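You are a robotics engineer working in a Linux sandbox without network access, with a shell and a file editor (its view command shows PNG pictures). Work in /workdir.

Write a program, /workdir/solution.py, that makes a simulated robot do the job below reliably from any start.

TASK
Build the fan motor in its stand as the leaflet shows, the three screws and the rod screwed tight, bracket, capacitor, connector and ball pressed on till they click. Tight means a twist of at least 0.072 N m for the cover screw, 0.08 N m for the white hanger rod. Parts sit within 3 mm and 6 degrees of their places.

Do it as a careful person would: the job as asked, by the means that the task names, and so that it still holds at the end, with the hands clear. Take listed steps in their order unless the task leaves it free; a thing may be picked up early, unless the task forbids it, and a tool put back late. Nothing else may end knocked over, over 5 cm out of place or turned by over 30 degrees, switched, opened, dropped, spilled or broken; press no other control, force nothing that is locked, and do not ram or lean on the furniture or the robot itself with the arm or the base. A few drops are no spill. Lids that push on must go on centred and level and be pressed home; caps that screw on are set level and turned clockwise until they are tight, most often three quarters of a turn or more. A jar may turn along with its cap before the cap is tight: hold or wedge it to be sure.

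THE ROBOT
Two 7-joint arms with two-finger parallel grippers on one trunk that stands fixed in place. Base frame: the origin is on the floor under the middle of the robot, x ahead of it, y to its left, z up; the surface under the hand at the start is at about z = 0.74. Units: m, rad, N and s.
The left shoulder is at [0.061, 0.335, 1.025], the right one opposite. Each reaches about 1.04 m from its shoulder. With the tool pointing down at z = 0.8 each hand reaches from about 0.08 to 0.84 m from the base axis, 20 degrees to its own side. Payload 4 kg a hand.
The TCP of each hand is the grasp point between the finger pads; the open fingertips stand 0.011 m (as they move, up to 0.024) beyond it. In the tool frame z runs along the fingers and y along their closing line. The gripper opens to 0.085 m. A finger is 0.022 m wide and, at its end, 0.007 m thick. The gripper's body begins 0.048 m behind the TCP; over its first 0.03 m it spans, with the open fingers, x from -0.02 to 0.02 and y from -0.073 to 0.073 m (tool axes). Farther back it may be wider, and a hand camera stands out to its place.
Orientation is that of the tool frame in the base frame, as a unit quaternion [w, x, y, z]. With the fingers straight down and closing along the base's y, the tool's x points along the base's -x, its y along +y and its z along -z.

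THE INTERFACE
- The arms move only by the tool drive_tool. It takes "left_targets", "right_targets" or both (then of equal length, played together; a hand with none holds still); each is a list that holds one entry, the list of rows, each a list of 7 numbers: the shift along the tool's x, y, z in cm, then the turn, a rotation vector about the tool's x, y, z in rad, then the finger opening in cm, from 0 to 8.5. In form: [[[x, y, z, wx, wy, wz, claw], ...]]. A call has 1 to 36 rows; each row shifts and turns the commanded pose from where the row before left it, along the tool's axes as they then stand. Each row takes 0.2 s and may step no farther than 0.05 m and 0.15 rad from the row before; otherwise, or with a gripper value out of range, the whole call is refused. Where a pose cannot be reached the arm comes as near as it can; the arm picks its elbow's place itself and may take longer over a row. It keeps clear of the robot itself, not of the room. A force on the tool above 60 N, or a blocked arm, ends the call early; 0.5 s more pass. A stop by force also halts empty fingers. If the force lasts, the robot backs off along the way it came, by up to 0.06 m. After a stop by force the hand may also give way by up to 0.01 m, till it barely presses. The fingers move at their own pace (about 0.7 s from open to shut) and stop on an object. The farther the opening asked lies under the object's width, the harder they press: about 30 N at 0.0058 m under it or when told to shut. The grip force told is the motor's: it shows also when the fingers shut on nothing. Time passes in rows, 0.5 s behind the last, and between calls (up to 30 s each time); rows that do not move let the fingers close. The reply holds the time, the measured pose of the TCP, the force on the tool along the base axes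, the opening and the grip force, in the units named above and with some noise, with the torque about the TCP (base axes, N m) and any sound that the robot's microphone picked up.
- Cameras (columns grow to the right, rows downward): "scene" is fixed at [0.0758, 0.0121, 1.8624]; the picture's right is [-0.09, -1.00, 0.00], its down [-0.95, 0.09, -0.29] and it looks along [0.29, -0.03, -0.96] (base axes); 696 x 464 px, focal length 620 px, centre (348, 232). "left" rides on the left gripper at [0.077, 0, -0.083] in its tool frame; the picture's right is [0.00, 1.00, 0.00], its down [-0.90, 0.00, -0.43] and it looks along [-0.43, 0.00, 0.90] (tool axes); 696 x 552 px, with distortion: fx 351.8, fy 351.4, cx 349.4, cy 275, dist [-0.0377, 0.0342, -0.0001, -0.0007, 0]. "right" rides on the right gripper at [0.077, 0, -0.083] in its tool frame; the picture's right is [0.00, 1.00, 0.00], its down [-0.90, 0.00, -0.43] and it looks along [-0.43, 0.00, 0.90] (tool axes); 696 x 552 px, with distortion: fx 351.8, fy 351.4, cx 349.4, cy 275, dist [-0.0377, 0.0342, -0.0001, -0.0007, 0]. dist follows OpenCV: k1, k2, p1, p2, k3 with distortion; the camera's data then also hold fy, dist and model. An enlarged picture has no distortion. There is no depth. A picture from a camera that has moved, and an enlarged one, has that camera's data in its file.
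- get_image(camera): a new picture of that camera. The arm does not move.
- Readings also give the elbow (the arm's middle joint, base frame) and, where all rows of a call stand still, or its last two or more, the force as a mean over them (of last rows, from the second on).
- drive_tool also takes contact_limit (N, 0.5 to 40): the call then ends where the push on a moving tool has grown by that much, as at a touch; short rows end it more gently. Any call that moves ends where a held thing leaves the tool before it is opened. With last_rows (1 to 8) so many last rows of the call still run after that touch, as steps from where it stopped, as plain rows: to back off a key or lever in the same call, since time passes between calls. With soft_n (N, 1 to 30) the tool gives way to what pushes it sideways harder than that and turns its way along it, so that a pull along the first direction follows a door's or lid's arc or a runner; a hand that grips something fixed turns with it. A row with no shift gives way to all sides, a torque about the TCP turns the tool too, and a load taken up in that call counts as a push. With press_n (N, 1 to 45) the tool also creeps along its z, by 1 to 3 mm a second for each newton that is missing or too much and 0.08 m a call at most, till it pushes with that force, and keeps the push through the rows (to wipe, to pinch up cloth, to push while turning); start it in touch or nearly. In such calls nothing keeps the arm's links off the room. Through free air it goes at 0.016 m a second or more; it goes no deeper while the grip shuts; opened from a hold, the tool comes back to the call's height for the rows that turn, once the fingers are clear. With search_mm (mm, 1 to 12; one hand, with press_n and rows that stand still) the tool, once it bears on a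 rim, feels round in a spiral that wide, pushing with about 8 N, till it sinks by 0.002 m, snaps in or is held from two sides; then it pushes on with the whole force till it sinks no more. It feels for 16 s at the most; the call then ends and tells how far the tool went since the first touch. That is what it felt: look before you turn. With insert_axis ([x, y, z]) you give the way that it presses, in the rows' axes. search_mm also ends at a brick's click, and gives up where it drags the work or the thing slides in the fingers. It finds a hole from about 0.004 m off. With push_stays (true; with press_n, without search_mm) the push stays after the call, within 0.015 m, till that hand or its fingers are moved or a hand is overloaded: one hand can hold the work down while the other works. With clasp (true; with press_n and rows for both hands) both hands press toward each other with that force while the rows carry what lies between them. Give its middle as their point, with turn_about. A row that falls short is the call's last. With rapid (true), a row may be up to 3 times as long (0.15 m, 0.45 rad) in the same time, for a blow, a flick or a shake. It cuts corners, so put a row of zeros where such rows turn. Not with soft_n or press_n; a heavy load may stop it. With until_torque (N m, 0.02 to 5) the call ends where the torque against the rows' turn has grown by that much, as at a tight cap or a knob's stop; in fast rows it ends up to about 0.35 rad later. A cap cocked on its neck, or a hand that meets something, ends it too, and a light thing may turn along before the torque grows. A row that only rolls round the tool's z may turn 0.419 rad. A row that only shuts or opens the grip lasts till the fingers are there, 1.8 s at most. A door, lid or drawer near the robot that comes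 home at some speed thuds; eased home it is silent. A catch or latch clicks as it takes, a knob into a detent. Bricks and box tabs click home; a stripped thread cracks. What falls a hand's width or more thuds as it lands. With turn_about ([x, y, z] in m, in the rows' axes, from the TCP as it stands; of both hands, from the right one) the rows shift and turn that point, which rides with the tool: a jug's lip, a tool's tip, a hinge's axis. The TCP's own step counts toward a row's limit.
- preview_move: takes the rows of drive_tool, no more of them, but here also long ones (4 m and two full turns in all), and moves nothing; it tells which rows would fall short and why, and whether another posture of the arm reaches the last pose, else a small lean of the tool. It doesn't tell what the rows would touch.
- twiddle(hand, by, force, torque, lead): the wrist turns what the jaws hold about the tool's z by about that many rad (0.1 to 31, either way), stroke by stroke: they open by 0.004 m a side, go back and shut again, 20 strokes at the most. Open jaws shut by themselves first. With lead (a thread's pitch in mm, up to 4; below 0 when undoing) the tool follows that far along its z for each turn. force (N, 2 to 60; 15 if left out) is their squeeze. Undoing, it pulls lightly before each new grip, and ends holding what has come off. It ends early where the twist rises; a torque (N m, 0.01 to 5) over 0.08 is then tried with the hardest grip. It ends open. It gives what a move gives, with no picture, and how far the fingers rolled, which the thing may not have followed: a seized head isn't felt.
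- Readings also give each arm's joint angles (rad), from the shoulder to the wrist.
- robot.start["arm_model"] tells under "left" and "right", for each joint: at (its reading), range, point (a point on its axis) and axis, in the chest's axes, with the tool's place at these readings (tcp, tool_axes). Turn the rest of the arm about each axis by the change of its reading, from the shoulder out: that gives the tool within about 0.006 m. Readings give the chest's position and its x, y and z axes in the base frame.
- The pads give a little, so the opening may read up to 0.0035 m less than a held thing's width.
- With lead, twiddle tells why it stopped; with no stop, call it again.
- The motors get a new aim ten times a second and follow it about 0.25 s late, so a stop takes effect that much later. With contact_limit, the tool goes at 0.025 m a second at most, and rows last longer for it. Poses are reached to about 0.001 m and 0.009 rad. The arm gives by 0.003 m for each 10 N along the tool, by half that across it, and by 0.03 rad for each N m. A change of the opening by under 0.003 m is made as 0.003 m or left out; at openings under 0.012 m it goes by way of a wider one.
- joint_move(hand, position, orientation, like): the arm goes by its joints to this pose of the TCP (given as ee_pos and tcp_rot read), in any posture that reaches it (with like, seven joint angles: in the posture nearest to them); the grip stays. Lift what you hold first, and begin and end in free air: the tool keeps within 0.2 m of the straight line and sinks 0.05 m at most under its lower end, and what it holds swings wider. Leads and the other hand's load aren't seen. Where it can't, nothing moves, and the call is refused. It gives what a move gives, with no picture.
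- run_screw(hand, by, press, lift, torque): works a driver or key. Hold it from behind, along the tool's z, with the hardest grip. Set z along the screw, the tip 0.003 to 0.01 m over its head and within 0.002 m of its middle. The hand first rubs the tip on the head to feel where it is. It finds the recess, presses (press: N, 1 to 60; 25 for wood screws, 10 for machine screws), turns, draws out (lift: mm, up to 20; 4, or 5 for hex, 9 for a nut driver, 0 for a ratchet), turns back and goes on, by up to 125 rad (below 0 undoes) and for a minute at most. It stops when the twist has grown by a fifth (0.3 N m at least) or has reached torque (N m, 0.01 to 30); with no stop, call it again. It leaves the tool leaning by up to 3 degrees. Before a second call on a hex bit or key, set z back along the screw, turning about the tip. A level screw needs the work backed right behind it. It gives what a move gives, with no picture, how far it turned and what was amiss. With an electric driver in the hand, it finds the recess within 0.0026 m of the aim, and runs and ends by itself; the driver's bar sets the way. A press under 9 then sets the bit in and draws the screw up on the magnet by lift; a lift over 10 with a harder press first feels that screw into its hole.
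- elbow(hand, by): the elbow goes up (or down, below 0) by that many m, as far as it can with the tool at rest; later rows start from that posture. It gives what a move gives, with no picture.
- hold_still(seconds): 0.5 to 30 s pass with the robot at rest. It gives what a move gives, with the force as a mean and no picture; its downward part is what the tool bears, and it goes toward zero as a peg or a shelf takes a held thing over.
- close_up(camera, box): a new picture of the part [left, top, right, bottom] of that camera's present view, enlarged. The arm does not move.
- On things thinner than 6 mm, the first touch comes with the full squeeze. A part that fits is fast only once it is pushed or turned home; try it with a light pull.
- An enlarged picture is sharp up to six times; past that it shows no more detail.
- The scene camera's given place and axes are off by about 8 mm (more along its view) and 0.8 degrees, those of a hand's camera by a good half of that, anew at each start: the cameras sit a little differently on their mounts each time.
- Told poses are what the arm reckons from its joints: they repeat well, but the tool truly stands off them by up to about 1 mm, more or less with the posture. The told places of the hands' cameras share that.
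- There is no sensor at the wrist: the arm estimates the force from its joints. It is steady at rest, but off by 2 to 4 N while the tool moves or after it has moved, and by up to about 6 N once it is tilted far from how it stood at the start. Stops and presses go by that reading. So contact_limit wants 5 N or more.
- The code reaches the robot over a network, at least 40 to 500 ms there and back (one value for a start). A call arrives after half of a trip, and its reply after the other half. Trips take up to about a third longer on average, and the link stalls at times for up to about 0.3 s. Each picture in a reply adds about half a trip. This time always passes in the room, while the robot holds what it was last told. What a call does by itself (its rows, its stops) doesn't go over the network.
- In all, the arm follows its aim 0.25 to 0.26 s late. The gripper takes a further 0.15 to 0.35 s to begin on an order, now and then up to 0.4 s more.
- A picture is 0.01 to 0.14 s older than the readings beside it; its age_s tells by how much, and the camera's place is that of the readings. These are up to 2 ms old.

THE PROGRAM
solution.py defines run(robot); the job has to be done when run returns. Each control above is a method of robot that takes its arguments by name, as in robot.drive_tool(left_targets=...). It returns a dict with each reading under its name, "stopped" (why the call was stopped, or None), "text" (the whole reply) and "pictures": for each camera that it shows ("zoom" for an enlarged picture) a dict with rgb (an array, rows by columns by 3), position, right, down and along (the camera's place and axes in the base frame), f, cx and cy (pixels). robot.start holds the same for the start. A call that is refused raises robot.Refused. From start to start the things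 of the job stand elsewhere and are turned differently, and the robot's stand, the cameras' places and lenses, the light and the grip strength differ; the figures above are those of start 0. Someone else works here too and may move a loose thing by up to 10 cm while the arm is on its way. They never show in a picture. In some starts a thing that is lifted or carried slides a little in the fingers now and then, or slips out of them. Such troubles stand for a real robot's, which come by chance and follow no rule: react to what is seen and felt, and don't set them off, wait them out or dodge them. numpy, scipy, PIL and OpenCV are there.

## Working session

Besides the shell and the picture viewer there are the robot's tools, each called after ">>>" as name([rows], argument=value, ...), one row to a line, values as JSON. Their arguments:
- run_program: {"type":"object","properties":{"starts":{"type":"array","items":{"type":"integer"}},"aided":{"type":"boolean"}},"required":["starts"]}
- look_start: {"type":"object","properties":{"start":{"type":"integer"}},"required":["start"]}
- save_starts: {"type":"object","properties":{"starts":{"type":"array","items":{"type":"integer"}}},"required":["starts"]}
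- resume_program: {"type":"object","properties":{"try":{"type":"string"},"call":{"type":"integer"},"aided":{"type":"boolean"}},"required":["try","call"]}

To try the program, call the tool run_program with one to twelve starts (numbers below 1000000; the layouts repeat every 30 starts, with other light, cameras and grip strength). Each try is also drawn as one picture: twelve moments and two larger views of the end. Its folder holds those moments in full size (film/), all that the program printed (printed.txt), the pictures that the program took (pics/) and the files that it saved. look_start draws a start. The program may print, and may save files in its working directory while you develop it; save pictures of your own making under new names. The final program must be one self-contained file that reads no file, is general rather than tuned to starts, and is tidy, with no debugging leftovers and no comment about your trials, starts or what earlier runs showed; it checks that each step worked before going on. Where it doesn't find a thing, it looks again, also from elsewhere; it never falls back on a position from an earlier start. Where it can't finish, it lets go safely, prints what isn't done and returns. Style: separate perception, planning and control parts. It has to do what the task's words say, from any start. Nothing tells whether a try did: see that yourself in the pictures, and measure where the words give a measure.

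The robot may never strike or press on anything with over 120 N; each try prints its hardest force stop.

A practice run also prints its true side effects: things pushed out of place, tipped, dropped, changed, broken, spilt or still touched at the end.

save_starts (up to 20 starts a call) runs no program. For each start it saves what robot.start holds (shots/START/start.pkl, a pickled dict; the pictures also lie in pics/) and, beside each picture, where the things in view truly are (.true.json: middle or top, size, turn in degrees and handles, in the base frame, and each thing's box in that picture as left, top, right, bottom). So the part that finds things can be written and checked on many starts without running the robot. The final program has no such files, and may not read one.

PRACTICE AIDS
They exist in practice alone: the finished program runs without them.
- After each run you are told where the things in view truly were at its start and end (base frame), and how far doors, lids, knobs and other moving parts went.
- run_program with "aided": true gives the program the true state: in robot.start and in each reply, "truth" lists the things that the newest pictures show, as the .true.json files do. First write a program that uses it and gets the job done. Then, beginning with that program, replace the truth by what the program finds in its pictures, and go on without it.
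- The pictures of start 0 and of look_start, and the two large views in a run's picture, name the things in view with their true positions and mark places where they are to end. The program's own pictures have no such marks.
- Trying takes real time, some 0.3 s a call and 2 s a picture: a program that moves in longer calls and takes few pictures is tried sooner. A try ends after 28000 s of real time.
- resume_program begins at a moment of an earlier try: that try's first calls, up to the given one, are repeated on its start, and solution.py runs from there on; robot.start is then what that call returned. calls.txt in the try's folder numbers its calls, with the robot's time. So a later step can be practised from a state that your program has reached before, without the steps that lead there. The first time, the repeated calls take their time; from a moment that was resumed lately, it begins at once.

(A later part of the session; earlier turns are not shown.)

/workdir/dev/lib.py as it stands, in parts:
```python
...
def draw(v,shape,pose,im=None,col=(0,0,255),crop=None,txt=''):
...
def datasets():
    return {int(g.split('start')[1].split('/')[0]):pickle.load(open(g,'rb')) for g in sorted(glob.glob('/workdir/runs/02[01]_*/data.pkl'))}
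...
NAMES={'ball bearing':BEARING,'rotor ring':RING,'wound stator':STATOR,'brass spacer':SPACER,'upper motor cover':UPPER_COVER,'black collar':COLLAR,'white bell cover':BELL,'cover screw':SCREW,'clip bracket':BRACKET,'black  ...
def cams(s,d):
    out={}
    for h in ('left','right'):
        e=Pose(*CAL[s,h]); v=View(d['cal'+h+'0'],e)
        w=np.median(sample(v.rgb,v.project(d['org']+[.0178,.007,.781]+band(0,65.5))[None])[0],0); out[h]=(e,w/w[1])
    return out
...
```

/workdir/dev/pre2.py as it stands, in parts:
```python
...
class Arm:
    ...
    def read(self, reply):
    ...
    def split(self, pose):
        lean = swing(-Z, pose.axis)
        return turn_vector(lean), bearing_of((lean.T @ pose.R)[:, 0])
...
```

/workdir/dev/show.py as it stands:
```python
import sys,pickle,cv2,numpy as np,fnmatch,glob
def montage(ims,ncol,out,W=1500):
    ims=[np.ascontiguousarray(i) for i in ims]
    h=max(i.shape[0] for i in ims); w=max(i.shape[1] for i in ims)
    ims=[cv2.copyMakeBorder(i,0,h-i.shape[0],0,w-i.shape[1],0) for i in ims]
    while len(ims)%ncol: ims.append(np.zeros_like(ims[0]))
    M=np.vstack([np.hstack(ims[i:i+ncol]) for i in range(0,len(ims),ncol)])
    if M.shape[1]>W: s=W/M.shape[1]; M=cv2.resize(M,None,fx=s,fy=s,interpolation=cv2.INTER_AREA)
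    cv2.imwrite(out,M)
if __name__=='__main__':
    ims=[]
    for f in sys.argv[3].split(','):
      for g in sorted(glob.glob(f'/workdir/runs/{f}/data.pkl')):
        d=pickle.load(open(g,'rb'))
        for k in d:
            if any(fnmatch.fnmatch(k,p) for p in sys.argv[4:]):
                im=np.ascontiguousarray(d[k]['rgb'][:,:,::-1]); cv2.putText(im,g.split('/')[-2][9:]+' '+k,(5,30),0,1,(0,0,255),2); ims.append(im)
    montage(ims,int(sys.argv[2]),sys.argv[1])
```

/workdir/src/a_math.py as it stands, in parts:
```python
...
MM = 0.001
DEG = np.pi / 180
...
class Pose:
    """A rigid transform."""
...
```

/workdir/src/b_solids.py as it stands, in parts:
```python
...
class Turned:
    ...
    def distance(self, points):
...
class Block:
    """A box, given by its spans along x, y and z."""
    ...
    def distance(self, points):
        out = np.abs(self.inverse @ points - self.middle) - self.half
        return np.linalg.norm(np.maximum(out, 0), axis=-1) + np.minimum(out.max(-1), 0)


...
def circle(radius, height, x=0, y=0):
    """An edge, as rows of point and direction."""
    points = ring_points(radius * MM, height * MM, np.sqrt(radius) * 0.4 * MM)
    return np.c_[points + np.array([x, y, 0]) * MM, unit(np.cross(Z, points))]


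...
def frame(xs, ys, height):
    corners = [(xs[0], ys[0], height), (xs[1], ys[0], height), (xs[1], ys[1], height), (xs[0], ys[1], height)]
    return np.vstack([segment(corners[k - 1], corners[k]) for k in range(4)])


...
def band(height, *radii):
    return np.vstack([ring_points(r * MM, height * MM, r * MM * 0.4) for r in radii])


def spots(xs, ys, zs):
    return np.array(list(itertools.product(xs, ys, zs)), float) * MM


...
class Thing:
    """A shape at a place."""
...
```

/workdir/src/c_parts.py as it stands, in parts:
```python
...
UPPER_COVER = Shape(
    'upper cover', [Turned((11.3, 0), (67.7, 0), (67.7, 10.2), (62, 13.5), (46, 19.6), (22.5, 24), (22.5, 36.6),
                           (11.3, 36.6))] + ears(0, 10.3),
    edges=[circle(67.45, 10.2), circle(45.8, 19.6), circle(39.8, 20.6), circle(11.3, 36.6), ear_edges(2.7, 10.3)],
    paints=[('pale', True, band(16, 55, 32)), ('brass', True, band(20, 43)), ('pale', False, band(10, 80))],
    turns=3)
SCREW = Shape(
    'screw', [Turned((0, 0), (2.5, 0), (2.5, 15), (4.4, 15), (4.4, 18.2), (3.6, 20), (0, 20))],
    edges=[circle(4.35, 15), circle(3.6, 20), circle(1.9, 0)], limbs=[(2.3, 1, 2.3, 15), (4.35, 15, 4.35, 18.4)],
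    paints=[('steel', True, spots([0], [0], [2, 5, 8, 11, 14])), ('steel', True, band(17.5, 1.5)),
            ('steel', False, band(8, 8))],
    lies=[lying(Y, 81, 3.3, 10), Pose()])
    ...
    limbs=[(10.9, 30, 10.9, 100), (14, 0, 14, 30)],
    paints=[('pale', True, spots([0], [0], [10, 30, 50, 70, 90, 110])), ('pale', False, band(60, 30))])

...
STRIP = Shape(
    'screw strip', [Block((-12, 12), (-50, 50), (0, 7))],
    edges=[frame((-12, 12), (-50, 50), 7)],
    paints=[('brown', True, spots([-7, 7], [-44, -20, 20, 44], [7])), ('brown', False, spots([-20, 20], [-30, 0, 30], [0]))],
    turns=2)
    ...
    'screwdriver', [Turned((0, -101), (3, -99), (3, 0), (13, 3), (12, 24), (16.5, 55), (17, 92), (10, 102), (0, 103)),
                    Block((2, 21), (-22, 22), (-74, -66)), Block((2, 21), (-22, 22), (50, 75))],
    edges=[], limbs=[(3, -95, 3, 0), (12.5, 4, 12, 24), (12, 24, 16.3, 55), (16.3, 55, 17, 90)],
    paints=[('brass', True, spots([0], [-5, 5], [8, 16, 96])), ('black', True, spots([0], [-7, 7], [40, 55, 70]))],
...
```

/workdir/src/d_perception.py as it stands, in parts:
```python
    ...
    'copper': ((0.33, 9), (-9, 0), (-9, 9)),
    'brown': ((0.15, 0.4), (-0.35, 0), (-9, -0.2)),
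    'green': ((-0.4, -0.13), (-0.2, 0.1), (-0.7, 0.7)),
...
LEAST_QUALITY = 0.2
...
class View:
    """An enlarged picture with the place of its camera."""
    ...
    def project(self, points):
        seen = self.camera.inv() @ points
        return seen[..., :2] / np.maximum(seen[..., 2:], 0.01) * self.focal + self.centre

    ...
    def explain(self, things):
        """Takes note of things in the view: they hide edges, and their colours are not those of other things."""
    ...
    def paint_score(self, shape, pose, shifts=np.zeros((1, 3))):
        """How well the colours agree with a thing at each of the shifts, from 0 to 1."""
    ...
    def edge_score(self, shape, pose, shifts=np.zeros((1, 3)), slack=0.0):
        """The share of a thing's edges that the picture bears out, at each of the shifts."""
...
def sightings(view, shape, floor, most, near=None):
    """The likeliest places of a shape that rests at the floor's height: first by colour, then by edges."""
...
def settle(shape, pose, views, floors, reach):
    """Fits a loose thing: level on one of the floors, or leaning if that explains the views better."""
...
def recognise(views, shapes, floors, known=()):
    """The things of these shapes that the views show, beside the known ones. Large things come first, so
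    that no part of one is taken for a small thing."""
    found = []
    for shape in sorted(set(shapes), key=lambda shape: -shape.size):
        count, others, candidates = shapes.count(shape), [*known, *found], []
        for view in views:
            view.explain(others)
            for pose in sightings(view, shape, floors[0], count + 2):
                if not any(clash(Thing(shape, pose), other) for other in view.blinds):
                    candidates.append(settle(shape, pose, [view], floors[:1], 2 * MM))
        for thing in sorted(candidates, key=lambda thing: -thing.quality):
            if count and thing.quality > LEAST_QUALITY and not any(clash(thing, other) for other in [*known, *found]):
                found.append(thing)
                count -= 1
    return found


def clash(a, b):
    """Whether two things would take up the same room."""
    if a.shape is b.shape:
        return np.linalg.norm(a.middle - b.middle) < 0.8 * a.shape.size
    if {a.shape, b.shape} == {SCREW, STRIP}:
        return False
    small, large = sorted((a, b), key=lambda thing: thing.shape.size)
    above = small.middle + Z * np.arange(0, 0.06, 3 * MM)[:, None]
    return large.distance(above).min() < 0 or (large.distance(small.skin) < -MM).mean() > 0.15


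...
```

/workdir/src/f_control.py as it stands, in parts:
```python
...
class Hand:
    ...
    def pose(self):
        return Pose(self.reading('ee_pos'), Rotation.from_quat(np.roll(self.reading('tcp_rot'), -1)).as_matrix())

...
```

```bash
cd /workdir; python3 - <<'E'
def sub(f,a,b):
    s=open(f).read(); assert a in s,a; open(f,'w').write(s.replace(a,b))
f='src/d_perception.py'
sub(f,"""                if not any(clash(Thing(shape, pose), other) for other in view.blinds):
""","""                if possible(Thing(shape, pose), others):
""")
sub(f,"""thing.quality > LEAST_QUALITY and not any(clash(thing, other) for other in [*known, *found]):""","""thing.quality > LEAST_QUALITY and possible(thing, [*known, *found]):""")
sub(f,'''def clash(a, b):''','''def possible(thing, others):
    """Whether a thing can be where it seems to be. A screw only stands in its strip."""
    if thing.shape is SCREW and thing.pose.tilt < 0.5:
        if not any(other.shape is STRIP and other.distance(thing.pose.p) < 5 * MM for other in others):
            return False
    return not any(clash(thing, other) for other in others)


def clash(a, b):''')
sub(f,'''    if {a.shape, b.shape} == {SCREW, STRIP}:
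        return False''','''    if {a.shape, b.shape} == {SCREW, STRIP} or np.linalg.norm(a.middle - b.middle) > a.shape.size + b.shape.size:
        return False''')
E
cat > dev/ov.py <<'E'
exec(open('/workdir/dev/lib.py').read())
D=datasets(); ims=[]
for s in (11,24):
    d=D[s]; C=cams(s,d)
    vs=[View(d[k],*C['right']) for k in d if k.startswith('tileright')]
    f=recognise(vs,[STRIP,DRIVER,ROD,BELL],[0.748])
    for t in f:
        if t.shape is BELL: continue
        v=min(vs,key=lambda v:np.abs((v.project(t.middle)-v.size/2)/v.size).max()); v.explain([])
        im=np.ascontiguousarray(v.rgb[:,:,::-1]).astype(np.uint8)
        if t.shape is DRIVER:
            for u in v.project(np.vstack([s_.skin for s_ in DRIVER.solids[1:]])@t.pose.R.T+t.pose.p): cv2.circle(im,(int(u[0]),int(u[1])),0,(255,0,0),-1)
        ims.append(draw(v,t.shape,t.pose,im=im,crop=1.15,txt='%.2f'%t.quality)); print(t.shape.name,(t.pose.p-d['org'])*1e3,t.pose.axis)
montage(ims,3,'/tmp/m1.png')
E
python3 dev/ov.py
```

```text
screwdriver [ -51.89 -249.24  768.  ] [-0.03 -1.    0.03]
rod [ 128.25 -282.33  748.  ] [-0.  0.  1.]
screw strip [-111.7  -159.54  748.  ] [-0.  0.  1.]
screwdriver [ -55.53 -248.86  768.  ] [-0.   -1.    0.03]
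rod [ 127.79 -282.6   748.  ] [ 0. -0.  1.]
screw strip [-111.58 -183.1   748.  ] [0. 0. 1.]
```

View /tmp/m1.png

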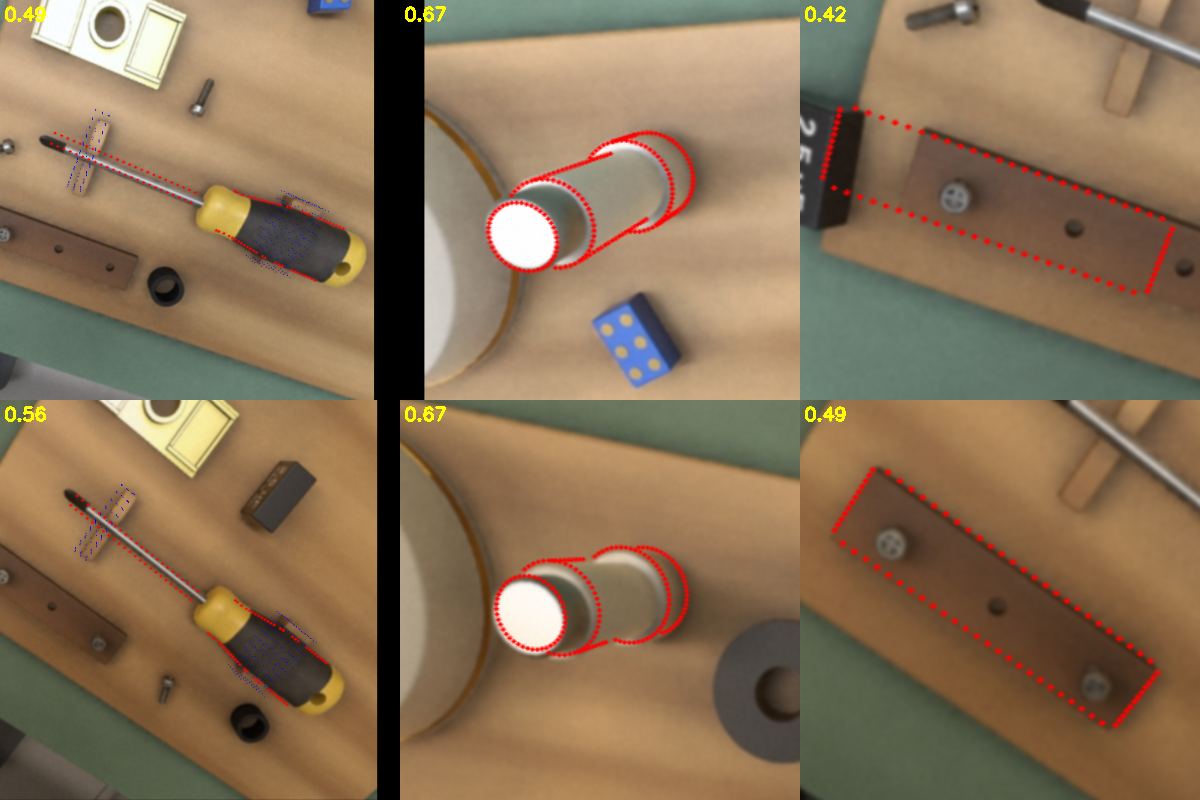

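```bash
cd /workdir; python3 - <<'E'
def sub(f,a,b):
    s=open(f).read(); assert a in s,a; open(f,'w').write(s.replace(a,b))
f='src/c_parts.py'
sub(f,"""    edges=[frame((-12, 12), (-50, 50), 7)],
    paints=[('brown', True, spots([-7, 7], [-44, -20, 20, 44], [7])), ('brown', False, spots([-20, 20], [-30, 0, 30], [0]))],""","""    edges=[frame((-12, 12), (-50, 50), 7)] + [circle(2.8, 7, y=y) for y in (-35, 0, 35)],
    paints=[('brown', True, spots([-7, 7], ys, [7])) for ys in ([-45, -20], [20, 45])]
    + [('brown', False, spots([-20, 20], [-30, 0, 30], [0]))],""")
sub(f,"""Block((2, 21), (-22, 22), (-74, -66)), Block((2, 21), (-22, 22), (50, 75))],
    edges=[], limbs=[(3, -95, 3, 0),""","""Block((2, 21), (-21, 21), (-76, -67)), Block((2, 21), (-21, 21), (50, 75))],
    edges=[circle(12, 24), circle(17, 80)], limbs=[(2.7, -90, 2.7, 0),""")
sub(f,"paints=[('pale', True, spots([0], [0], [10, 30, 50, 70, 90, 110])), ('pale', False, band(60, 30))])","paints=[('pale', True, band(118, 4)), ('pale', False, band(118, 24))])")
s=open(f).read(); s=s[:s.index("\nBOARD = ")]; open(f,'w').write(s)
sub('src/d_perception.py',"'brown': ((0.15, 0.4), (-0.35, 0), (-9, -0.2)),","'brown': ((0.12, 0.45), (-0.4, 0), (-9, -0.12)),")
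E
cat > dev/close.py <<'E'
exec(open('/workdir/dev/lib.py').read())
import collections
def small(z,rad):
    z=dict(z); k=min(1,rad/0.06); h,w=z['rgb'].shape[:2]; W,H=round(w*k),round(h*k)
    z['rgb']=cv2.resize(z['rgb'],(W,H),interpolation=cv2.INTER_AREA); z['f']*=W/w; z['cx']*=W/w; z['cy']*=H/h; return z
want=sys.argv[1].split(','); ims=[]; Q=collections.defaultdict(list)
for s,d in datasets().items():
    if s in(23,26,28): continue
    C=cams(s,d)
    for i,o in enumerate(d['things']):
        n=o['name'].split()[-1]; sh=NAMES.get(o['name'])
        if sh is None or sh.name.split()[-1] not in want: continue
        ks=[k for k in (f'{n}{i}a',f'{n}{i}b') if k in d]
        if not ks: continue
        rad={'ring':0.08,'cover':0.095,'rod':0.05,'stator':0.075,'bracket':0.055,'ball':0.04}.get(n,0.032)
        vs=[View(small(d[k],rad),*C[d[k]['hand']]) for k in ks[::-1]]; c=np.array(o['centre']); t0=time.time()
        if sh is UPPER_COVER: c=c-[.01,0,0]
        if sh is SCREW and o['tilt']==0:
            for v in vs: v.explain([Thing(STRIP,Pose(d['org']+[-.112,-.183,.748]))])
        hyp=[settle(sh,p,vs[:1],[0.748],2*MM) for p in sightings(vs[0],sh,0.748,2,(c,15*MM)) if sh is not SCREW or (p.tilt<.5)==(o['tilt']==0)]
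        if not hyp: print(s,ks,'none'); continue
        b=max(hyp,key=lambda t:t.quality); b=settle(sh,b.pose,vs,[0.748,0.740],2*MM); e=(b.middle-c)*1e3
        bad=np.abs(e[:2]).max()>1.8 or abs(e[2])>2 or abs(b.pose.tilt/DEG-o['tilt'])>2.5 or b.quality<0.35
        Q[sh.name].append((b.quality,*e,b.pose.tilt/DEG-o['tilt'],time.time()-t0))
        if bad:
            print(s,ks[0],'q %.2f'%b.quality,[round(float(v.edge_score(sh,b.pose)[0]),2) for v in vs],[round(float(v.paint_score(sh,b.pose)[0]),2) for v in vs],'err',e,'tilt %.1f/%d'%(b.pose.tilt/DEG,o['tilt']))
            ims+=[draw(v,sh,b.pose,crop=1.5,txt=f'{s} {k}') for v,k in zip(vs,ks[::-1])]
for k,v in Q.items(): v=np.array(v); print(k,len(v),'median',np.median(v,0),'min q %.2f'%v[:,0].min(),'sd',v.std(0))
if ims: montage(ims[:18],6,sys.argv[2])
E
export OMP_NUM_THREADS=1 OPENBLAS_NUM_THREADS=1; (python3 dev/close.py screw,capacitor,connector,collar,bracket /tmp/m1.png > /tmp/o0 2>&1 & python3 dev/close.py spacer,bearing,ring,stator /tmp/m2.png > /tmp/o1 2>&1; wait); cat /tmp/o0 /tmp/o1
```

```text
1 screw9a q 0.30 [0.29, 0.47] [0.23, 0.9] err [-2.16 -0.08 -7.7 ] tilt 81.0/81
24 screw8a q 0.33 [0.61, 0.97] [0.81, 0.0] err [-0.87 -0.05  0.  ] tilt 0.0/0
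24 screw10a q 0.37 [0.64, 0.28] [0.75, 0.36] err [-3.63 -2.99 -8.  ] tilt 0.0/0
24 capacitor12a q 0.53 [0.61, 0.75] [0.7, 0.49] err [-4.28  0.06  3.85] tilt 16.5/0
10 screw8a q 0.33 [0.64, 0.96] [0.75, 0.0] err [-0.01 -0.45  0.01] tilt 0.0/0
17 screw9a q 0.19 [0.17, 0.28] [0.73, 0.59] err [-0.41 -0.34  0.3 ] tilt 81.0/81
17 screw10a q 0.39 [0.29, 0.52] [0.91, 0.87] err [-0.25 -0.52  0.3 ] tilt 81.0/77
19 capacitor12a q 0.58 [0.67, 0.97] [0.8, 0.29] err [0.77 0.19 1.73] tilt 4.8/0
3 screw8a q 0.32 [0.5, 0.3] [0.76, 0.35] err [-1.83 -2.56 -8.  ] tilt 0.0/0
3 screw10a q 0.31 [0.59, 0.96] [0.74, 0.0] err [ 1.04 -0.58  0.01] tilt 0.0/0
6 screw9b q 0.44 [0.47] [0.84] err [-3.62  0.65 -8.7 ] tilt 81.0/81
6 capacitor11b q 0.69 [0.69] [1.0] err [-5.23  0.19 -6.09] tilt 5.7/90
7 screw8a q 0.34 [0.6, 0.25] [0.76, 0.34] err [-2.83 -2.87 -8.  ] tilt 0.0/0
8 screw8b q 0.35 [0.37] [0.92] err [-3.67 -2.61 -8.7 ] tilt 81.0/81
8 screw9b q 0.32 [0.35] [0.83] err [ 0.5  -0.74 -0.7 ] tilt 81.0/81
8 screw18a q 0.38 [0.65, 0.25] [0.79, 0.45] err [-1.84 -2.81 -8.  ] tilt 0.0/0
collar 13 median [ 0.89 -0.15  0.09  0.    0.    0.06] min q 0.64 sd [0.08 0.67 0.47 0.01 0.   0.01]
screw 39 median [ 0.4  -0.12 -0.08 -0.7   0.    0.09] min q 0.19 sd [0.08 1.31 1.06 3.06 0.63 0.01]
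bracket 13 median [ 0.78  0.    0.02 -0.    0.    0.57] min q 0.68 sd [0.05 0.67 0.43 0.01 0.   0.08]
capacitor 13 median [ 0.72 -0.06  0.19 -0.    0.    0.49] min q 0.53 sd [ 0.08  1.87  0.3   2.09 23.38  0.09]
connector 13 median [ 0.91 -0.13  0.23  0.02  0.    0.14] min q 0.63 sd [0.09 0.58 0.38 0.02 0.   0.03]
7 stator2a q 0.37 [0.45, 0.38] [0.83, 0.73] err [-0.92 -5.23 -2.42] tilt 28.3/29
7 bearing4a q 0.63 [0.93, 0.38] [1.0, 0.79] err [2.75 1.44 5.91] tilt 22.3/21
8 bearing4b q 0.95 [0.95] [1.0] err [0.98 0.48 2.1 ] tilt 21.7/22
stator 13 median [ 0.71  0.03  0.06 -0.91  0.02  0.37] min q 0.37 sd [0.1  0.65 1.49 1.19 0.23 0.01]
spacer 13 median [ 0.79  0.61  0.11 -0.    0.    0.16] min q 0.48 sd [0.15 0.64 0.39 0.18 0.52 0.07]
bearing 13 median [0.95 0.66 0.08 0.51 0.01 0.05] min q 0.63 sd [0.09 0.94 0.67 1.5  0.53 0.06]
rotor ring 9 median [ 0.78  0.92 -0.28 -0.01  0.01  0.13] min q 0.67 sd [0.05 0.52 0.42 0.01 0.01 0.  ]
```

```bash
cd /workdir; ls runs; ls runs/015*; cat dev/mech.py; for r in 013 014 015 016 017 018 019; do echo == $r; tail -n 12 runs/${r}_*/printed.txt | cut -c1-210; done
```

```text
002_start1
004_start0
005_start0
006_start0
007_start0
008_start0
009_start0
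010_start0
011_start0
012_start0
013_start0
014_start0
015_start0
016_start0
017_start0
018_start0
019_start0
020_start1
020_start11
020_start2
020_start24
021_start10
021_start14
021_start17
021_start19
021_start22
021_start23
021_start26
021_start28
021_start3
021_start6
021_start7
021_start8
calls.txt
film
film.png
pics
printed.txt
s0_0.pkl
s0_0.png
s0_1.pkl
s0_1.png
s1_0.pkl
s1_0.png
s1_1.pkl
s1_1.png
s2_0.pkl
s2_0.png
s2_1.pkl
s2_1.png
s3_0.pkl
s3_0.png
s3_1.pkl
s3_1.png
s4_0.pkl
s4_0.png
s4_1.pkl
s4_1.png
solution.py
np.set_printoptions(precision=4,suppress=True,linewidth=160)
def tipz(w): return np.interp(w/MM,[0,6,14,20,30,40,55,70,85],[24,24.3,24.3,24.1,23.4,22.4,19.9,16.1,11])*MM
def say(tag,a,r=None):
    r=r or a.reply
    print(tag,'t',r['clock'],'p',a.pose.p*1000,'F',a.force,'M',a.moment,'open',a.opening,a.squeeze,'stop',r['stopped'], [l for l in r['text'].split('\n') if 'sound' in l.lower() or 'click' in l.lower()])
def pick(a,xy,z,w,b,wide=None,high=0.95,sq=6*MM):
    a.claw=wide or w+0.012
    a.move(pointing_down([*xy,high],b)); a.elbow_up()
    a.move(pointing_down([*xy,z+tipz(w)+0.03],b),tol=0.0004)
    a.move(pointing_down([*xy,z+tipz(w)],b),step=0.01,tol=0.0004)
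    a.grip(max(0,w-sq),2); say('gripped',a)
    a.move(pointing_down([*xy,z+tipz(w)+0.02],b),step=0.01)
    a.move(pointing_down([*xy,high],b)); a.settle(); say('lifted',a)
def place(a,xy,z,w,b,high=0.95,start=0.012,press=10,search=None,release=True,name='x'):
    a.move(pointing_down([*xy,high],b)); a.elbow_up()
    a.move(pointing_down([*xy,z+tipz(w)+start+0.01],b),tol=0.0003)
    a.move(pointing_down([*xy,z+tipz(w)+start],b),tol=0.0003); a.settle(); say('above',a)
    a.zoom([*xy,z],0.04,name+'_above')
    a.move(pointing_down([*xy,z+tipz(w)-0.003],b),step=0.004,contact_limit=7); say('down (want %.1f)'%((z+tipz(w))*1000),a); print(a.reply['text'][:200])
    a.settle(); say('rest',a)
    if search and a.pose.p[2]>z+tipz(w)+0.002:
        r=a.drive([],rest=3,press_n=press,search_mm=search); say('search',a); print(r['text'][:400])
    a.zoom([*xy,z],0.04,name+'_down')
    if release:
        a.grip(w+0.008,2); a.move(a.pose.shifted(Z*0.02),step=0.01); a.move(pointing_down([*xy,high],b)); a.settle(); a.zoom([*xy,z],0.08,name+'_after')
AX=[0.467,0.0075]
== 013
['clock: 527.8', "right joints allow a turn about the tool's z of: [4.887, -3.316]"]
19 0.29 [-0.14 -0.19 -0.07] [-0.7  1.8 -7. ] -0.078 0.0088
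['clock: 529.6', "right joints allow a turn about the tool's z of: [4.712, -3.491]"]
20 0.237 [-0.14 -0.03 -0.09] [-0.2  1.4 -5.2] -0.095 0.0088
['clock: 531.3', "right joints allow a turn about the tool's z of: [4.712, -3.491]"]
21 0.197 [-0.19  0.04 -0.09] [ 0.6  1.5 -6.2] -0.09 0.0088
['clock: 533.1', "right joints allow a turn about the tool's z of: [4.712, -3.491]"]
22 0.134 [-0.1   0.1  -0.09] [ 0.5  0.9 -5.1] -0.089 0.0088
['clock: 534.9', "right joints allow a turn about the tool's z of: [4.538, -3.491]"]
23 0.093 [-0.18  0.28 -0.12] [ 0.2 -1.1 -5. ] -0.116 0.0088
['clock: 536.6', "right joints allow a turn about the tool's z of: [4.538, -3.665]"]
open t 540.0 p [426.7 -66.7 816. ] F [ 0.9  0.6 -0.1] M [ 0.06  0.07 -0.11] open 0.0157 0.1 stop None []
== 014
3 1 0.524 [ 0.21 -0.22 -0.17] [ 3.4 -5.6 21.8] -0.146 0.0 0.8184 []
3 2 0.0 [-0.02 -0.26 -0.04] [ 3.7 -9.4 27.2] 0.022 0.0 0.8183 []
3 3 -0.53 [-0.31 -0.24 -0.29] [  0.6 -13.6  33.4] -0.197 0.0 0.8184 []
3 4 -1.047 [-0.45 -0.4  -0.22] [ -3.5 -18.9  40.4] -0.07 0.0 0.8182 []
3 5 -1.569 [-0.54 -0.32 -0.31] [ -7.  -21.   45.8] -0.125 0.0 0.8181 []
4 0 1.052 [ 0.3  -0.01  0.02] [-2.2  5.2  5.1] 0.036 0.0088 0.8134 []
4 1 0.524 [-0.04  0.12 -0.11] [-0.4 10.1  0.3] -0.112 0.0088 0.8146 []
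4 2 -0.004 [ 0.16  0.11 -0.07] [-1.2  6.8  1.4] -0.1 0.0088 0.8159 []
4 3 -0.525 [ 0.24 -0.06 -0.04] [-3.8  1.1  1.9] -0.068 0.0088 0.8156 []
4 4 -1.051 [ 0.21 -0.19 -0.14] [-2.9 -1.7  3.3] -0.135 0.0088 0.8153 []
4 5 -1.573 [-0.04 -0.19 -0.13] [-1.  -3.3  0.5] -0.112 0.0088 0.8155 []
open t 661.2 p [424.8 -57.2 816.1] F [-0.3 -1.4  1.3] M [-0.04 -0.24 -0.18] open 0.016 0.1 stop None []
== 015
  File "solution.py", line 226, in run
    R.grip(0.016); log('open'); R.drive(arc(ang,0.2,0.794,0.794,0.4),rapid=True)
                                ~~~~~~~^^^^^^^^^^^^^^^^^^^^^^^^^^^^^^^^^^^^^^^^^
  File "solution.py", line 137, in drive
    r = self.read(self.robot.drive_tool(**{self.hand + '_targets': [[[float(min(v,8.5)) for v in row] for row in rows[k:k + 36]]]}, **options))
                  ~~~~~~~~~~~~~~~~~~~~~^^^^^^^^^^^^^^^^^^^^^^^^^^^^^^^^^^^^^^^^^^^^^^^^^^^^^^^^^^^^^^^^^^^^^^^^^^^^^^^^^^^^^^^^^^^^^^^^^^^^^^^
           ~~~~~~~~~~~~^^
Refused: row 1 steps farther than a row can; nothing moved
== 016
  roll -0.007 [-0.19 -0.07 -0.13] [0.8 1.4 2. ] -0.136 0.0157 0.8153 []
  roll -0.107 [-0.11 -0.07 -0.08] [0.8 3.2 2.2] -0.09 0.0157 0.8153 []
  roll -0.209 [-0.24 -0.27 -0.16] [0.7 2.7 1.5] -0.168 0.0157 0.8153 []
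  open -0.209 [-0.23 -0.25 -0.16] [0.6 2.7 1.4] -0.168 0.0157 0.8153 []
claw 0 0.188 [-0.27 -0.23 -0.15] [4.5 0.4 2.9] -0.149 0.0088 0.8155 []
  roll 0.092 [-0.33 -0.19 -0.02] [4.9 1.5 2.3] -0.021 0.0088 0.8154 []
  roll -0.012 [-0.2  -0.46 -0.06] [ 3.  -0.2  0.7] -0.06 0.0088 0.8155 []
  roll -0.109 [-0.16 -0.25  0.  ] [ 4.1 -0.4  1.1] 0.0 0.0088 0.8155 []
  roll -0.209 [-0.23 -0.14  0.13] [4.8 0.1 2.6] 0.13 0.0088 0.8155 []
  open -0.209 [-0.25 -0.07  0.02] [-0.5  2.1 -0.6] 0.019 0.0157 0.8155 []
twiddle 0.134 [-0.17  0.03 -0.03] [0.1 0.6 0.6] -0.03 0.0144 0.8155 ['fingers rolled: 0.017', 'strokes: 2', 'stopped: the twist at the wrist rose to the torque asked for']
twiddle -0.2 [ 0.09 -0.27  0.  ] [-1.2  0.2 -2. ] -0.002 0.0144 0.8155 ['fingers rolled: 0.401', 'strokes: 1']
== 017
press 10 t 657.8 p [468.6 -17.7 872.7] F [-3.6 -1.5  9.6] M [-0.17  0.01 -0.03] open 0.028 30.1 stop None []
['stops so far: 1']
press 20 t 660.4 p [468.8 -17.6 872.5] F [-4.3 -3.5 19.4] M [-0.19  0.1   0.01] open 0.028 29.9 stop None []
['stops so far: 1']
press 30 t 662.9 p [470.  -18.3 870. ] F [-5.8 -6.5 28.2] M [-0.03 -0.08  0.02] open 0.028 29.2 stop None []
['stops so far: 1']
MOVE right [ 0.4678 -0.0182  0.95  ] [-0.0013  0.0011 -0.0169] None
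MOVE right [ 0.578 -0.283  1.   ] [-0.0009  0.0025 -0.0155] None
gripped t 676.6 p [ 577.8 -282.9  853.5] F [-0.2  0.7 -1.3] M [-0.05 -0.09 -0.13] open 0.0221 30.0 stop None []
above t 683.6 p [467.1   6.9 976.3] F [-0.3  2.3 -1.6] M [-0.2  -0.18 -0.12] open 0.0221 29.6 stop None []
down (want 951.0) t 686.4 p [467.5   7.5 960.9] F [-0.4  2.5 -1. ] M [-0.17 -0.25 -0.05] open 0.0221 29.9 stop stopped in row 6 (right hand): the force on the tool changed by as much as was asked; the commanded
['stops so far: 1', "stopped in row 6 (right hand): the force on the tool changed by as much as was asked; the commanded pose now lies on the row's line, as far along as the tool got"]
== 018
tw t 776.9 p [468.2   7.3 959.1] F [-0.3  1.5 -0.8] M [-0.12 -0.07 -0.08] open 0.0339 0.0 stop None []
['stops so far: 1', 'fingers rolled: 6.004', 'strokes: 3']
[('wound stator', [0.468, 0.008, 0.812], 61.0, 0), ('clip bracket', [0.468, 0.008, 0.839], -94.0, 0), ('black box capacitor', [0.469, 0.034, 0.848], -93.0, 0), ('blue connector', [0.466, -0.019, 0.847], -94.0, 
tw t 809.6 p [467.3   8.8 957.7] F [ 0.   0.8 -1.8] M [-0.03 -0.01 -0.25] open 0.0328 0.0 stop None []
['stops so far: 1', 'fingers rolled: 6.004', 'strokes: 3']
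[('wound stator', [0.468, 0.008, 0.812], 60.0, 0), ('clip bracket', [0.468, 0.008, 0.839], -94.0, 0), ('black box capacitor', [0.47, 0.034, 0.848], -94.0, 0), ('blue connector', [0.466, -0.018, 0.847], -94.0, 2
tw t 842.0 p [466.9   9.8 956.9] F [0.7 0.6 0.1] M [ 0.06 -0.01 -0.17] open 0.0328 0.0 stop None []
['stops so far: 1', 'fingers rolled: 6.004', 'strokes: 3']
[('wound stator', [0.468, 0.008, 0.812], 59.0, 0), ('clip bracket', [0.468, 0.008, 0.839], -96.0, 0), ('black box capacitor', [0.47, 0.034, 0.848], -95.0, 0), ('blue connector', [0.465, -0.018, 0.847], -96.0, 2
tw t 874.3 p [465.2   9.  956.2] F [ 1.1  0.4 -0.5] M [ 0.1   0.16 -0.05] open 0.0328 0.1 stop None []
['stops so far: 1', 'fingers rolled: 6.004', 'strokes: 3']
[('wound stator', [0.468, 0.008, 0.812], 58.0, 0), ('clip bracket', [0.468, 0.008, 0.839], -97.0, 0), ('black box capacitor', [0.471, 0.034, 0.848], -96.0, 0), ('blue connector', [0.464, -0.018, 0.847], -97.0, 
== 019
[('ll cover', [0.468, 0.008, 0.859], -88.0, 0)]
gripped t 916.6 p [ 595.9 -418.1  779.4] F [-0.1  1.2 -1. ] M [-0.08 -0.07 -0.09] open 0.0467 30.2 stop None []
above t 925.2 p [ 468.9    8.1 1003. ] F [ 0.1  1.2 -0.2] M [-0.1   0.01 -0.09] open 0.0467 29.7 stop None []
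down (want 977.2) t 928.4 p [469.4   8.5 979. ] F [0.4 0.  0.5] M [ 0.    0.01 -0.04] open 0.0467 29.8 stop stopped in row 6 (right hand): the force on the tool changed by as much as was asked; the commanded po
['stops so far: 2, the hardest at 69 N', "stopped in row 6 (right hand): the force on the tool changed by as much as was asked; the commanded pose now lies on the row's line, as far along as the tool got"]
press 10 t 930.9 p [469.6   8.4 978.9] F [ 0.  -0.3  8.4] M [-0.17  0.17 -0.12] open 0.0467 30.2 stop None []
['stops so far: 2, the hardest at 69 N']
press 20 t 933.5 p [470.5   8.8 977.7] F [-0.2 -1.3 19.8] M [-0.14  0.1  -0.05] open 0.0467 29.5 stop None []
['heard: snap', 'stops so far: 2, the hardest at 69 N']
press 30 t 936.0 p [471.4   9.  962.2] F [-0.9 -0.3 21.2] M [-0.18  0.02 -0.13] open 0.0467 29.0 stop None []
['stops so far: 2, the hardest at 69 N']
MOVE right [0.4678 0.008  1.02  ] [-0.0019  0.     -0.0141] None
```

```bash
cd /workdir; for r in 015 019; do echo "== $r"; sed -n '/^def run/,$p' runs/${r}_*/solution.py | cut -c1-220 | head -42; done; head -c 1500 runs/019*/printed.txt; grep -n "connector" runs/017*/printed.txt | cut -c1-400 | head -3
```

```text
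== 015
def run(robot):
    L=Arm(robot,'left'); R=Arm(robot,'right')
    R.settle(); R.claw=0.016; R.aim=R.pose; L.read(R.reply); L.aim=L.pose
    p0=L.pose.p
    for d in (X,Y,Z):
        out=[]
        for k in range(8):
            L.drive([L.aim.shifted(d*0.0003*(1 if k<5 else -1))]); out.append(np.round((L.pose.p-p0)*1000,1).tolist())
        print('steps',d,out); p0=L.pose.p
    a=-120*DEG
    e=np.array([0.4293,-0.0605,0])
    b=a+np.pi
    def at(ang,tip,d=0.007):
        return pointing_down(e-d*heading(b+ang)+Z*(tip+0.0235),b+ang)
    def arc(a0,a1,z0,z1,step):
        n=int(np.ceil(abs(a1-a0)/step)); return [at(a0+(a1-a0)*t,z0+(z1-z0)*t) for t in np.arange(1,n+1)/n]
    def log(tag): print(tag,round(wrap(R.split(R.pose)[1]-b),3),R.moment,R.force,round(R.moment[2]+np.cross(R.pose.p-e,R.force)[2],3),R.opening,R.pose.p[2],txt(R.reply))
    H=np.pi/2; ang=wrap(R.split(R.pose)[1]-b); zz=0.7915
    for k in range(5):
        R.grip(0.016); R.drive(arc(ang,H,0.794,0.794,0.4),rapid=True)
        R.drive([at(H,zz)]); log('low')
        R.grip(0,1); log('shut'); R.zoom(e+Z*0.795,0.012,'s%d_0'%k)
        R.drive(arc(H,-H,zz,zz,0.14)); log('turned'); R.zoom(e+Z*0.795,0.012,'s%d_1'%k)
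        ang=-H
    R.grip(0.016); log('open'); R.drive(arc(ang,0.2,0.794,0.794,0.4),rapid=True)
    R.drive([at(0.2,zz,0.002)]); log('low')
    def roll(t): return R.aim@Pose(R=turn(Z*t))
    for claw in (0.016,0.0,0.016,0.0):
        R.grip(0.016); R.drive([roll(-0.1)]); R.drive([roll(0.1)]); R.grip(claw,3); log('claw %g'%claw); R.zoom(e+Z*0.795,0.012,'r%g_0'%claw)
        for k in range(4):
            R.drive([roll(0.1)]); log('  roll')
        R.zoom(e+Z*0.795,0.012,'r%g_1'%claw)
        R.grip(0.016,3); log('  open'); R.drive([roll(-0.4)])
    for tq in (0.07,0.12):
        r=R.read(robot.twiddle(hand='right',by=0.4,force=30,torque=tq,lead=1.0)); log('twiddle'); R.aim=R.pose
        R.drive([at(0.2,0.794,0.002)],rapid=True); R.drive([at(0.2,zz,0.002)])
== 019
def run(robot):
    L=Arm(robot,'left'); R=Arm(robot,'right')
    R.settle(); R.claw=0.0; R.aim=R.pose; L.read(R.reply); L.aim=L.pose
    A=np.array([0.4678,0.0080,0])
    def roll(t,dz,n): 
        a=R.aim; return [a@Pose([0,0,dz*k/n],turn(Z*t*k/n)) for k in range(1,n+1)]
    def stroke(t,measure=False):
        R.grip(0.032); R.drive(roll(-t,0,int(t/0.44)+1),rapid=True); R.grip(0)
        R.drive(roll(t,0.0015*t/6.283,int(t/0.44)+1),rapid=True); say('stroke',R); print(R.joints,R.reply['right_elbow'],txt(R.reply))
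        if measure:
            R.drive(roll(0.2,0,2),rest=3); m=R.moment[2]; R.grip(0.032,4); print('twist',m-R.moment[2]); R.drive(roll(-0.2,0,2))
    R.grip(0.032); R.drive([pointing_down(A+Z*0.9609,0)]); R.drive(roll(2.0,0,5),rapid=True)
    for k in range(7): stroke(5.0)
    tr(robot,'rod','bracket')
    stroke(5.0,True); T=tr(robot,'rod','bracket')
    yaw=[t['yaw'] for t in T if 'bracket' in t['name']][0]*DEG+np.pi
    u=heading(yaw); tilt=65*DEG
    zax=-u*np.sin(tilt)-Z*np.cos(tilt); xax=unit(Z-zax*(Z@zax)); Rm=np.c_[xax,np.cross(zax,xax),zax]
    tip=A+u*0.022+Z*0.834
    g=Pose(tip-zax*0.0224,Rm); L.claw=0.055
    L.move(g.shifted(-zax*0.08+Z*0.03)); L.move(g.shifted(-zax*0.03)); L.move(g,step=0.01,contact_limit=10); say('left at',L); print(L.joints,txt(L.reply))
    L.grip(0); say('left shut',L); L.zoom(tip,0.05,'hold')
    for k in range(3):
        stroke(3.0,True); tr(robot,'rod','bracket')
    L.grip(0.055); L.move(g.shifted(-zax*0.08+Z*0.03)); L.move(pointing_down([0.4,0.35,1.0],0))
    R.move(R.aim.shifted(Z*0.08)); R.move(pointing_down(A+Z*1.04,0)); R.elbow_up(); R.aim=R.pose
    take(R,[0.563,-0.178],0.808,0.032,0,high=1.07)
    R.move(pointing_down(A+Z*1.07,0)); R.zoom(A+Z*1.0,0.06,'bell_above')
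    R.move(pointing_down(A+Z*0.918,0),step=0.005,contact_limit=7); say('bell',R); print(txt(R.reply)); R.zoom(A+Z*0.9,0.06,'bell_down'); tr(robot,'bell')
    R.grip(0.045); print(txt(R.reply)); R.move(pointing_down(A+Z*1.02,0)); tr(robot,'bell')
    take(R,[0.596,-0.419],0.758,0.047,0.5,high=1.02)
    put(R,A[:2],0.956,0.047,0,start=0.025,name='ball',press=[10,20,30],high=1.02)
    R.aim=R.pose; R.move(pointing_down(A+[-0.1,-0.1,1.05],0.7)); R.zoom(A+Z*0.88,0.12,'final')
stroke t 706.4 p [467.7   7.6 960.1] F [0.7 0.3 2.3] M [-0.09 -0.37 -0.12] open 0.0216 29.5 stop None []
[ 1.316  0.901  1.367  1.353 -0.873  1.55  -2.037] [0.1538, -0.01, 1.2812] ['stops so far: 1']
stroke t 719.4 p [467.3   7.4 959.6] F [ 0.6 -0.3  2.4] M [-0.07  0.04 -0.12] open 0.0216 29.6 stop None []
[ 1.325  0.918  1.401  1.361 -0.901  1.564 -2.026] [0.152, -0.0049, 1.275] ['stops so far: 1']
stroke t 732.4 p [467.3   8.  957.8] F [-0.3  0.1  0.5] M [ 0.12 -0.32 -0.08] open 0.0216 29.7 stop None []
[ 1.318  0.899  1.356  1.358 -0.867  1.539 -2.044] [0.153, -0.01, 1.282] ['stops so far: 1']
stroke t 745.5 p [467.1   7.3 957. ] F [-0.5 -0.4  2.5] M [-0.12 -0.01 -0.12] open 0.0216 29.3 stop None []
[ 1.311  0.881  1.325  1.361 -0.846  1.52  -2.061] [0.1551, -0.0151, 1.2868] ['stops so far: 1']
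stroke t 758.8 p [467.5   7.8 955.3] F [ 0.8  1.  -1. ] M [-0.14 -0.12  0.06] open 0.0216 29.9 stop None []
[ 1.311  0.881  1.321  1.365 -0.846  1.513 -2.058] [0.154, -0.015, 1.287] ['stops so far: 1']
stroke t 771.8 p [467.3   7.3 954.4] F [0.3 1.4 3.2] M [-0.13 -0.09 -0.19] open 0.0221 29.5 stop None []
[ 1.321  0.915  1.381  1.368 -0.894  1.545 -2.03 ] [0.153, -0.0059, 1.2768] ['stops so far: 1']
stroke t 785.0 p [467.9   8.2 952.9] F [ 0.4  0.9 -1.1] M [ 0.   -0.24 -0.17] open 0.0221 29.9 stop None []
[ 1.306  0.881  1.307  1.361 -0.841  1.508 -2.065] [0.156, -0.0151, 1.288] ['stops so far: 1']
[(' bracket', [0.467, 0.009, 0.839], -96.0, 1), ('nger rod', [0.468, 0.009, 0.906], 6
```

```bash
cd /workdir; sed -n '15,42p' runs/019*/printed.txt | cut -c1-330
```

```text
[(' bracket', [0.467, 0.009, 0.839], -96.0, 1), ('nger rod', [0.468, 0.009, 0.906], 63.0, 1)]
stroke t 798.8 p [467.2   7.  952.4] F [0.8 0.1 1.7] M [-0.18 -0.2  -0.14] open 0.0221 29.0 stop None []
[ 1.323  0.915  1.377  1.375 -0.892  1.538 -2.025] [0.1532, -0.0061, 1.2772] ['stops so far: 1']
twist 0.019999999999999997
[(' bracket', [0.467, 0.008, 0.839], 114.0, 0), ('nger rod', [0.467, 0.008, 0.906], 125.0, 0)]
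MOVE left [ 0.5145 -0.0969  0.9073] [-0.0784  0.3098  0.0647] None
MOVE left [ 0.4961 -0.0555  0.8561] [-0.0848  0.2665  0.0525] None
left at t 816.0 p [407.3 220.7 881.5] F [-0.6 -1.4  1.3] M [ 0.13 -0.08  0.07] open 0.0536 0.1 stop None []
[ 0.325  0.543 -0.227  1.792  0.347  1.131 -1.688] ['stops so far: 1']
left shut t 818.0 p [407.2 220.6 881.4] F [-0.4 -1.4  1.2] M [ 0.12 -0.05  0.08] open 0.0 19.7 stop None []
stroke t 827.9 p [467.9   8.5 951.8] F [ 1.2 -0.2  2.1] M [ 0.12 -0.08  0.07] open 0.0216 29.7 stop None []
[ 1.321  0.913  1.372  1.374 -0.894  1.534 -2.028] [0.153, -0.006, 1.2772] ['stops so far: 1']
twist -0.07
[(' bracket', [0.467, 0.008, 0.839], -65.0, 0), ('nger rod', [0.467, 0.008, 0.906], -58.0, 0)]
stroke t 843.2 p [467.7   8.7 951.1] F [-0.4  0.6  0.8] M [ 0.07 -0.48 -0.11] open 0.0216 29.7 stop None []
[ 1.321  0.916  1.368  1.37  -0.89   1.536 -2.03 ] [0.154, -0.006, 1.2759] ['stops so far: 1']
twist -0.09000000000000001
[(' bracket', [0.467, 0.008, 0.839], 113.0, 0), ('nger rod', [0.467, 0.008, 0.906], 118.0, 0)]
stroke t 858.3 p [467.6   8.9 951. ] F [0.4 0.2 3.2] M [ 0.05 -0.25 -0.1 ] open 0.0216 29.7 stop None []
[ 1.323  0.915  1.37   1.375 -0.892  1.531 -2.026] [0.1531, -0.006, 1.2769] ['stops so far: 1']
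twist 0.1
[(' bracket', [0.467, 0.008, 0.839], -69.0, 0), ('nger rod', [0.467, 0.008, 0.906], -64.0, 0)]
MOVE left [ 0.5145 -0.0969  0.9073] [-0.0783  0.3089  0.0661] None
MOVE left [0.4  0.35 1.  ] [ 0.1751  0.0817 -0.2318] stopped in row 20 (left hand): the force on the tool passed its limit at 69 N (the readings are from after the stop); the commanded pose is now the measured one
gripped t 889.9 p [ 562.5 -178.1  831.7] F [ 0.1  0.7 -1.2] M [ 0.    0.06 -0.07] open 0.032 29.6 stop None []
bell t 901.9 p [467.7   8.2 918.3] F [-2.   0.  -0.8] M [-0.03 -0.22  0.01] open 0.032 29.8 stop None []
['stops so far: 2, the hardest at 69 N']
[('ll cover', [0.468, 0.009, 0.869], -90.0, 0)]
```

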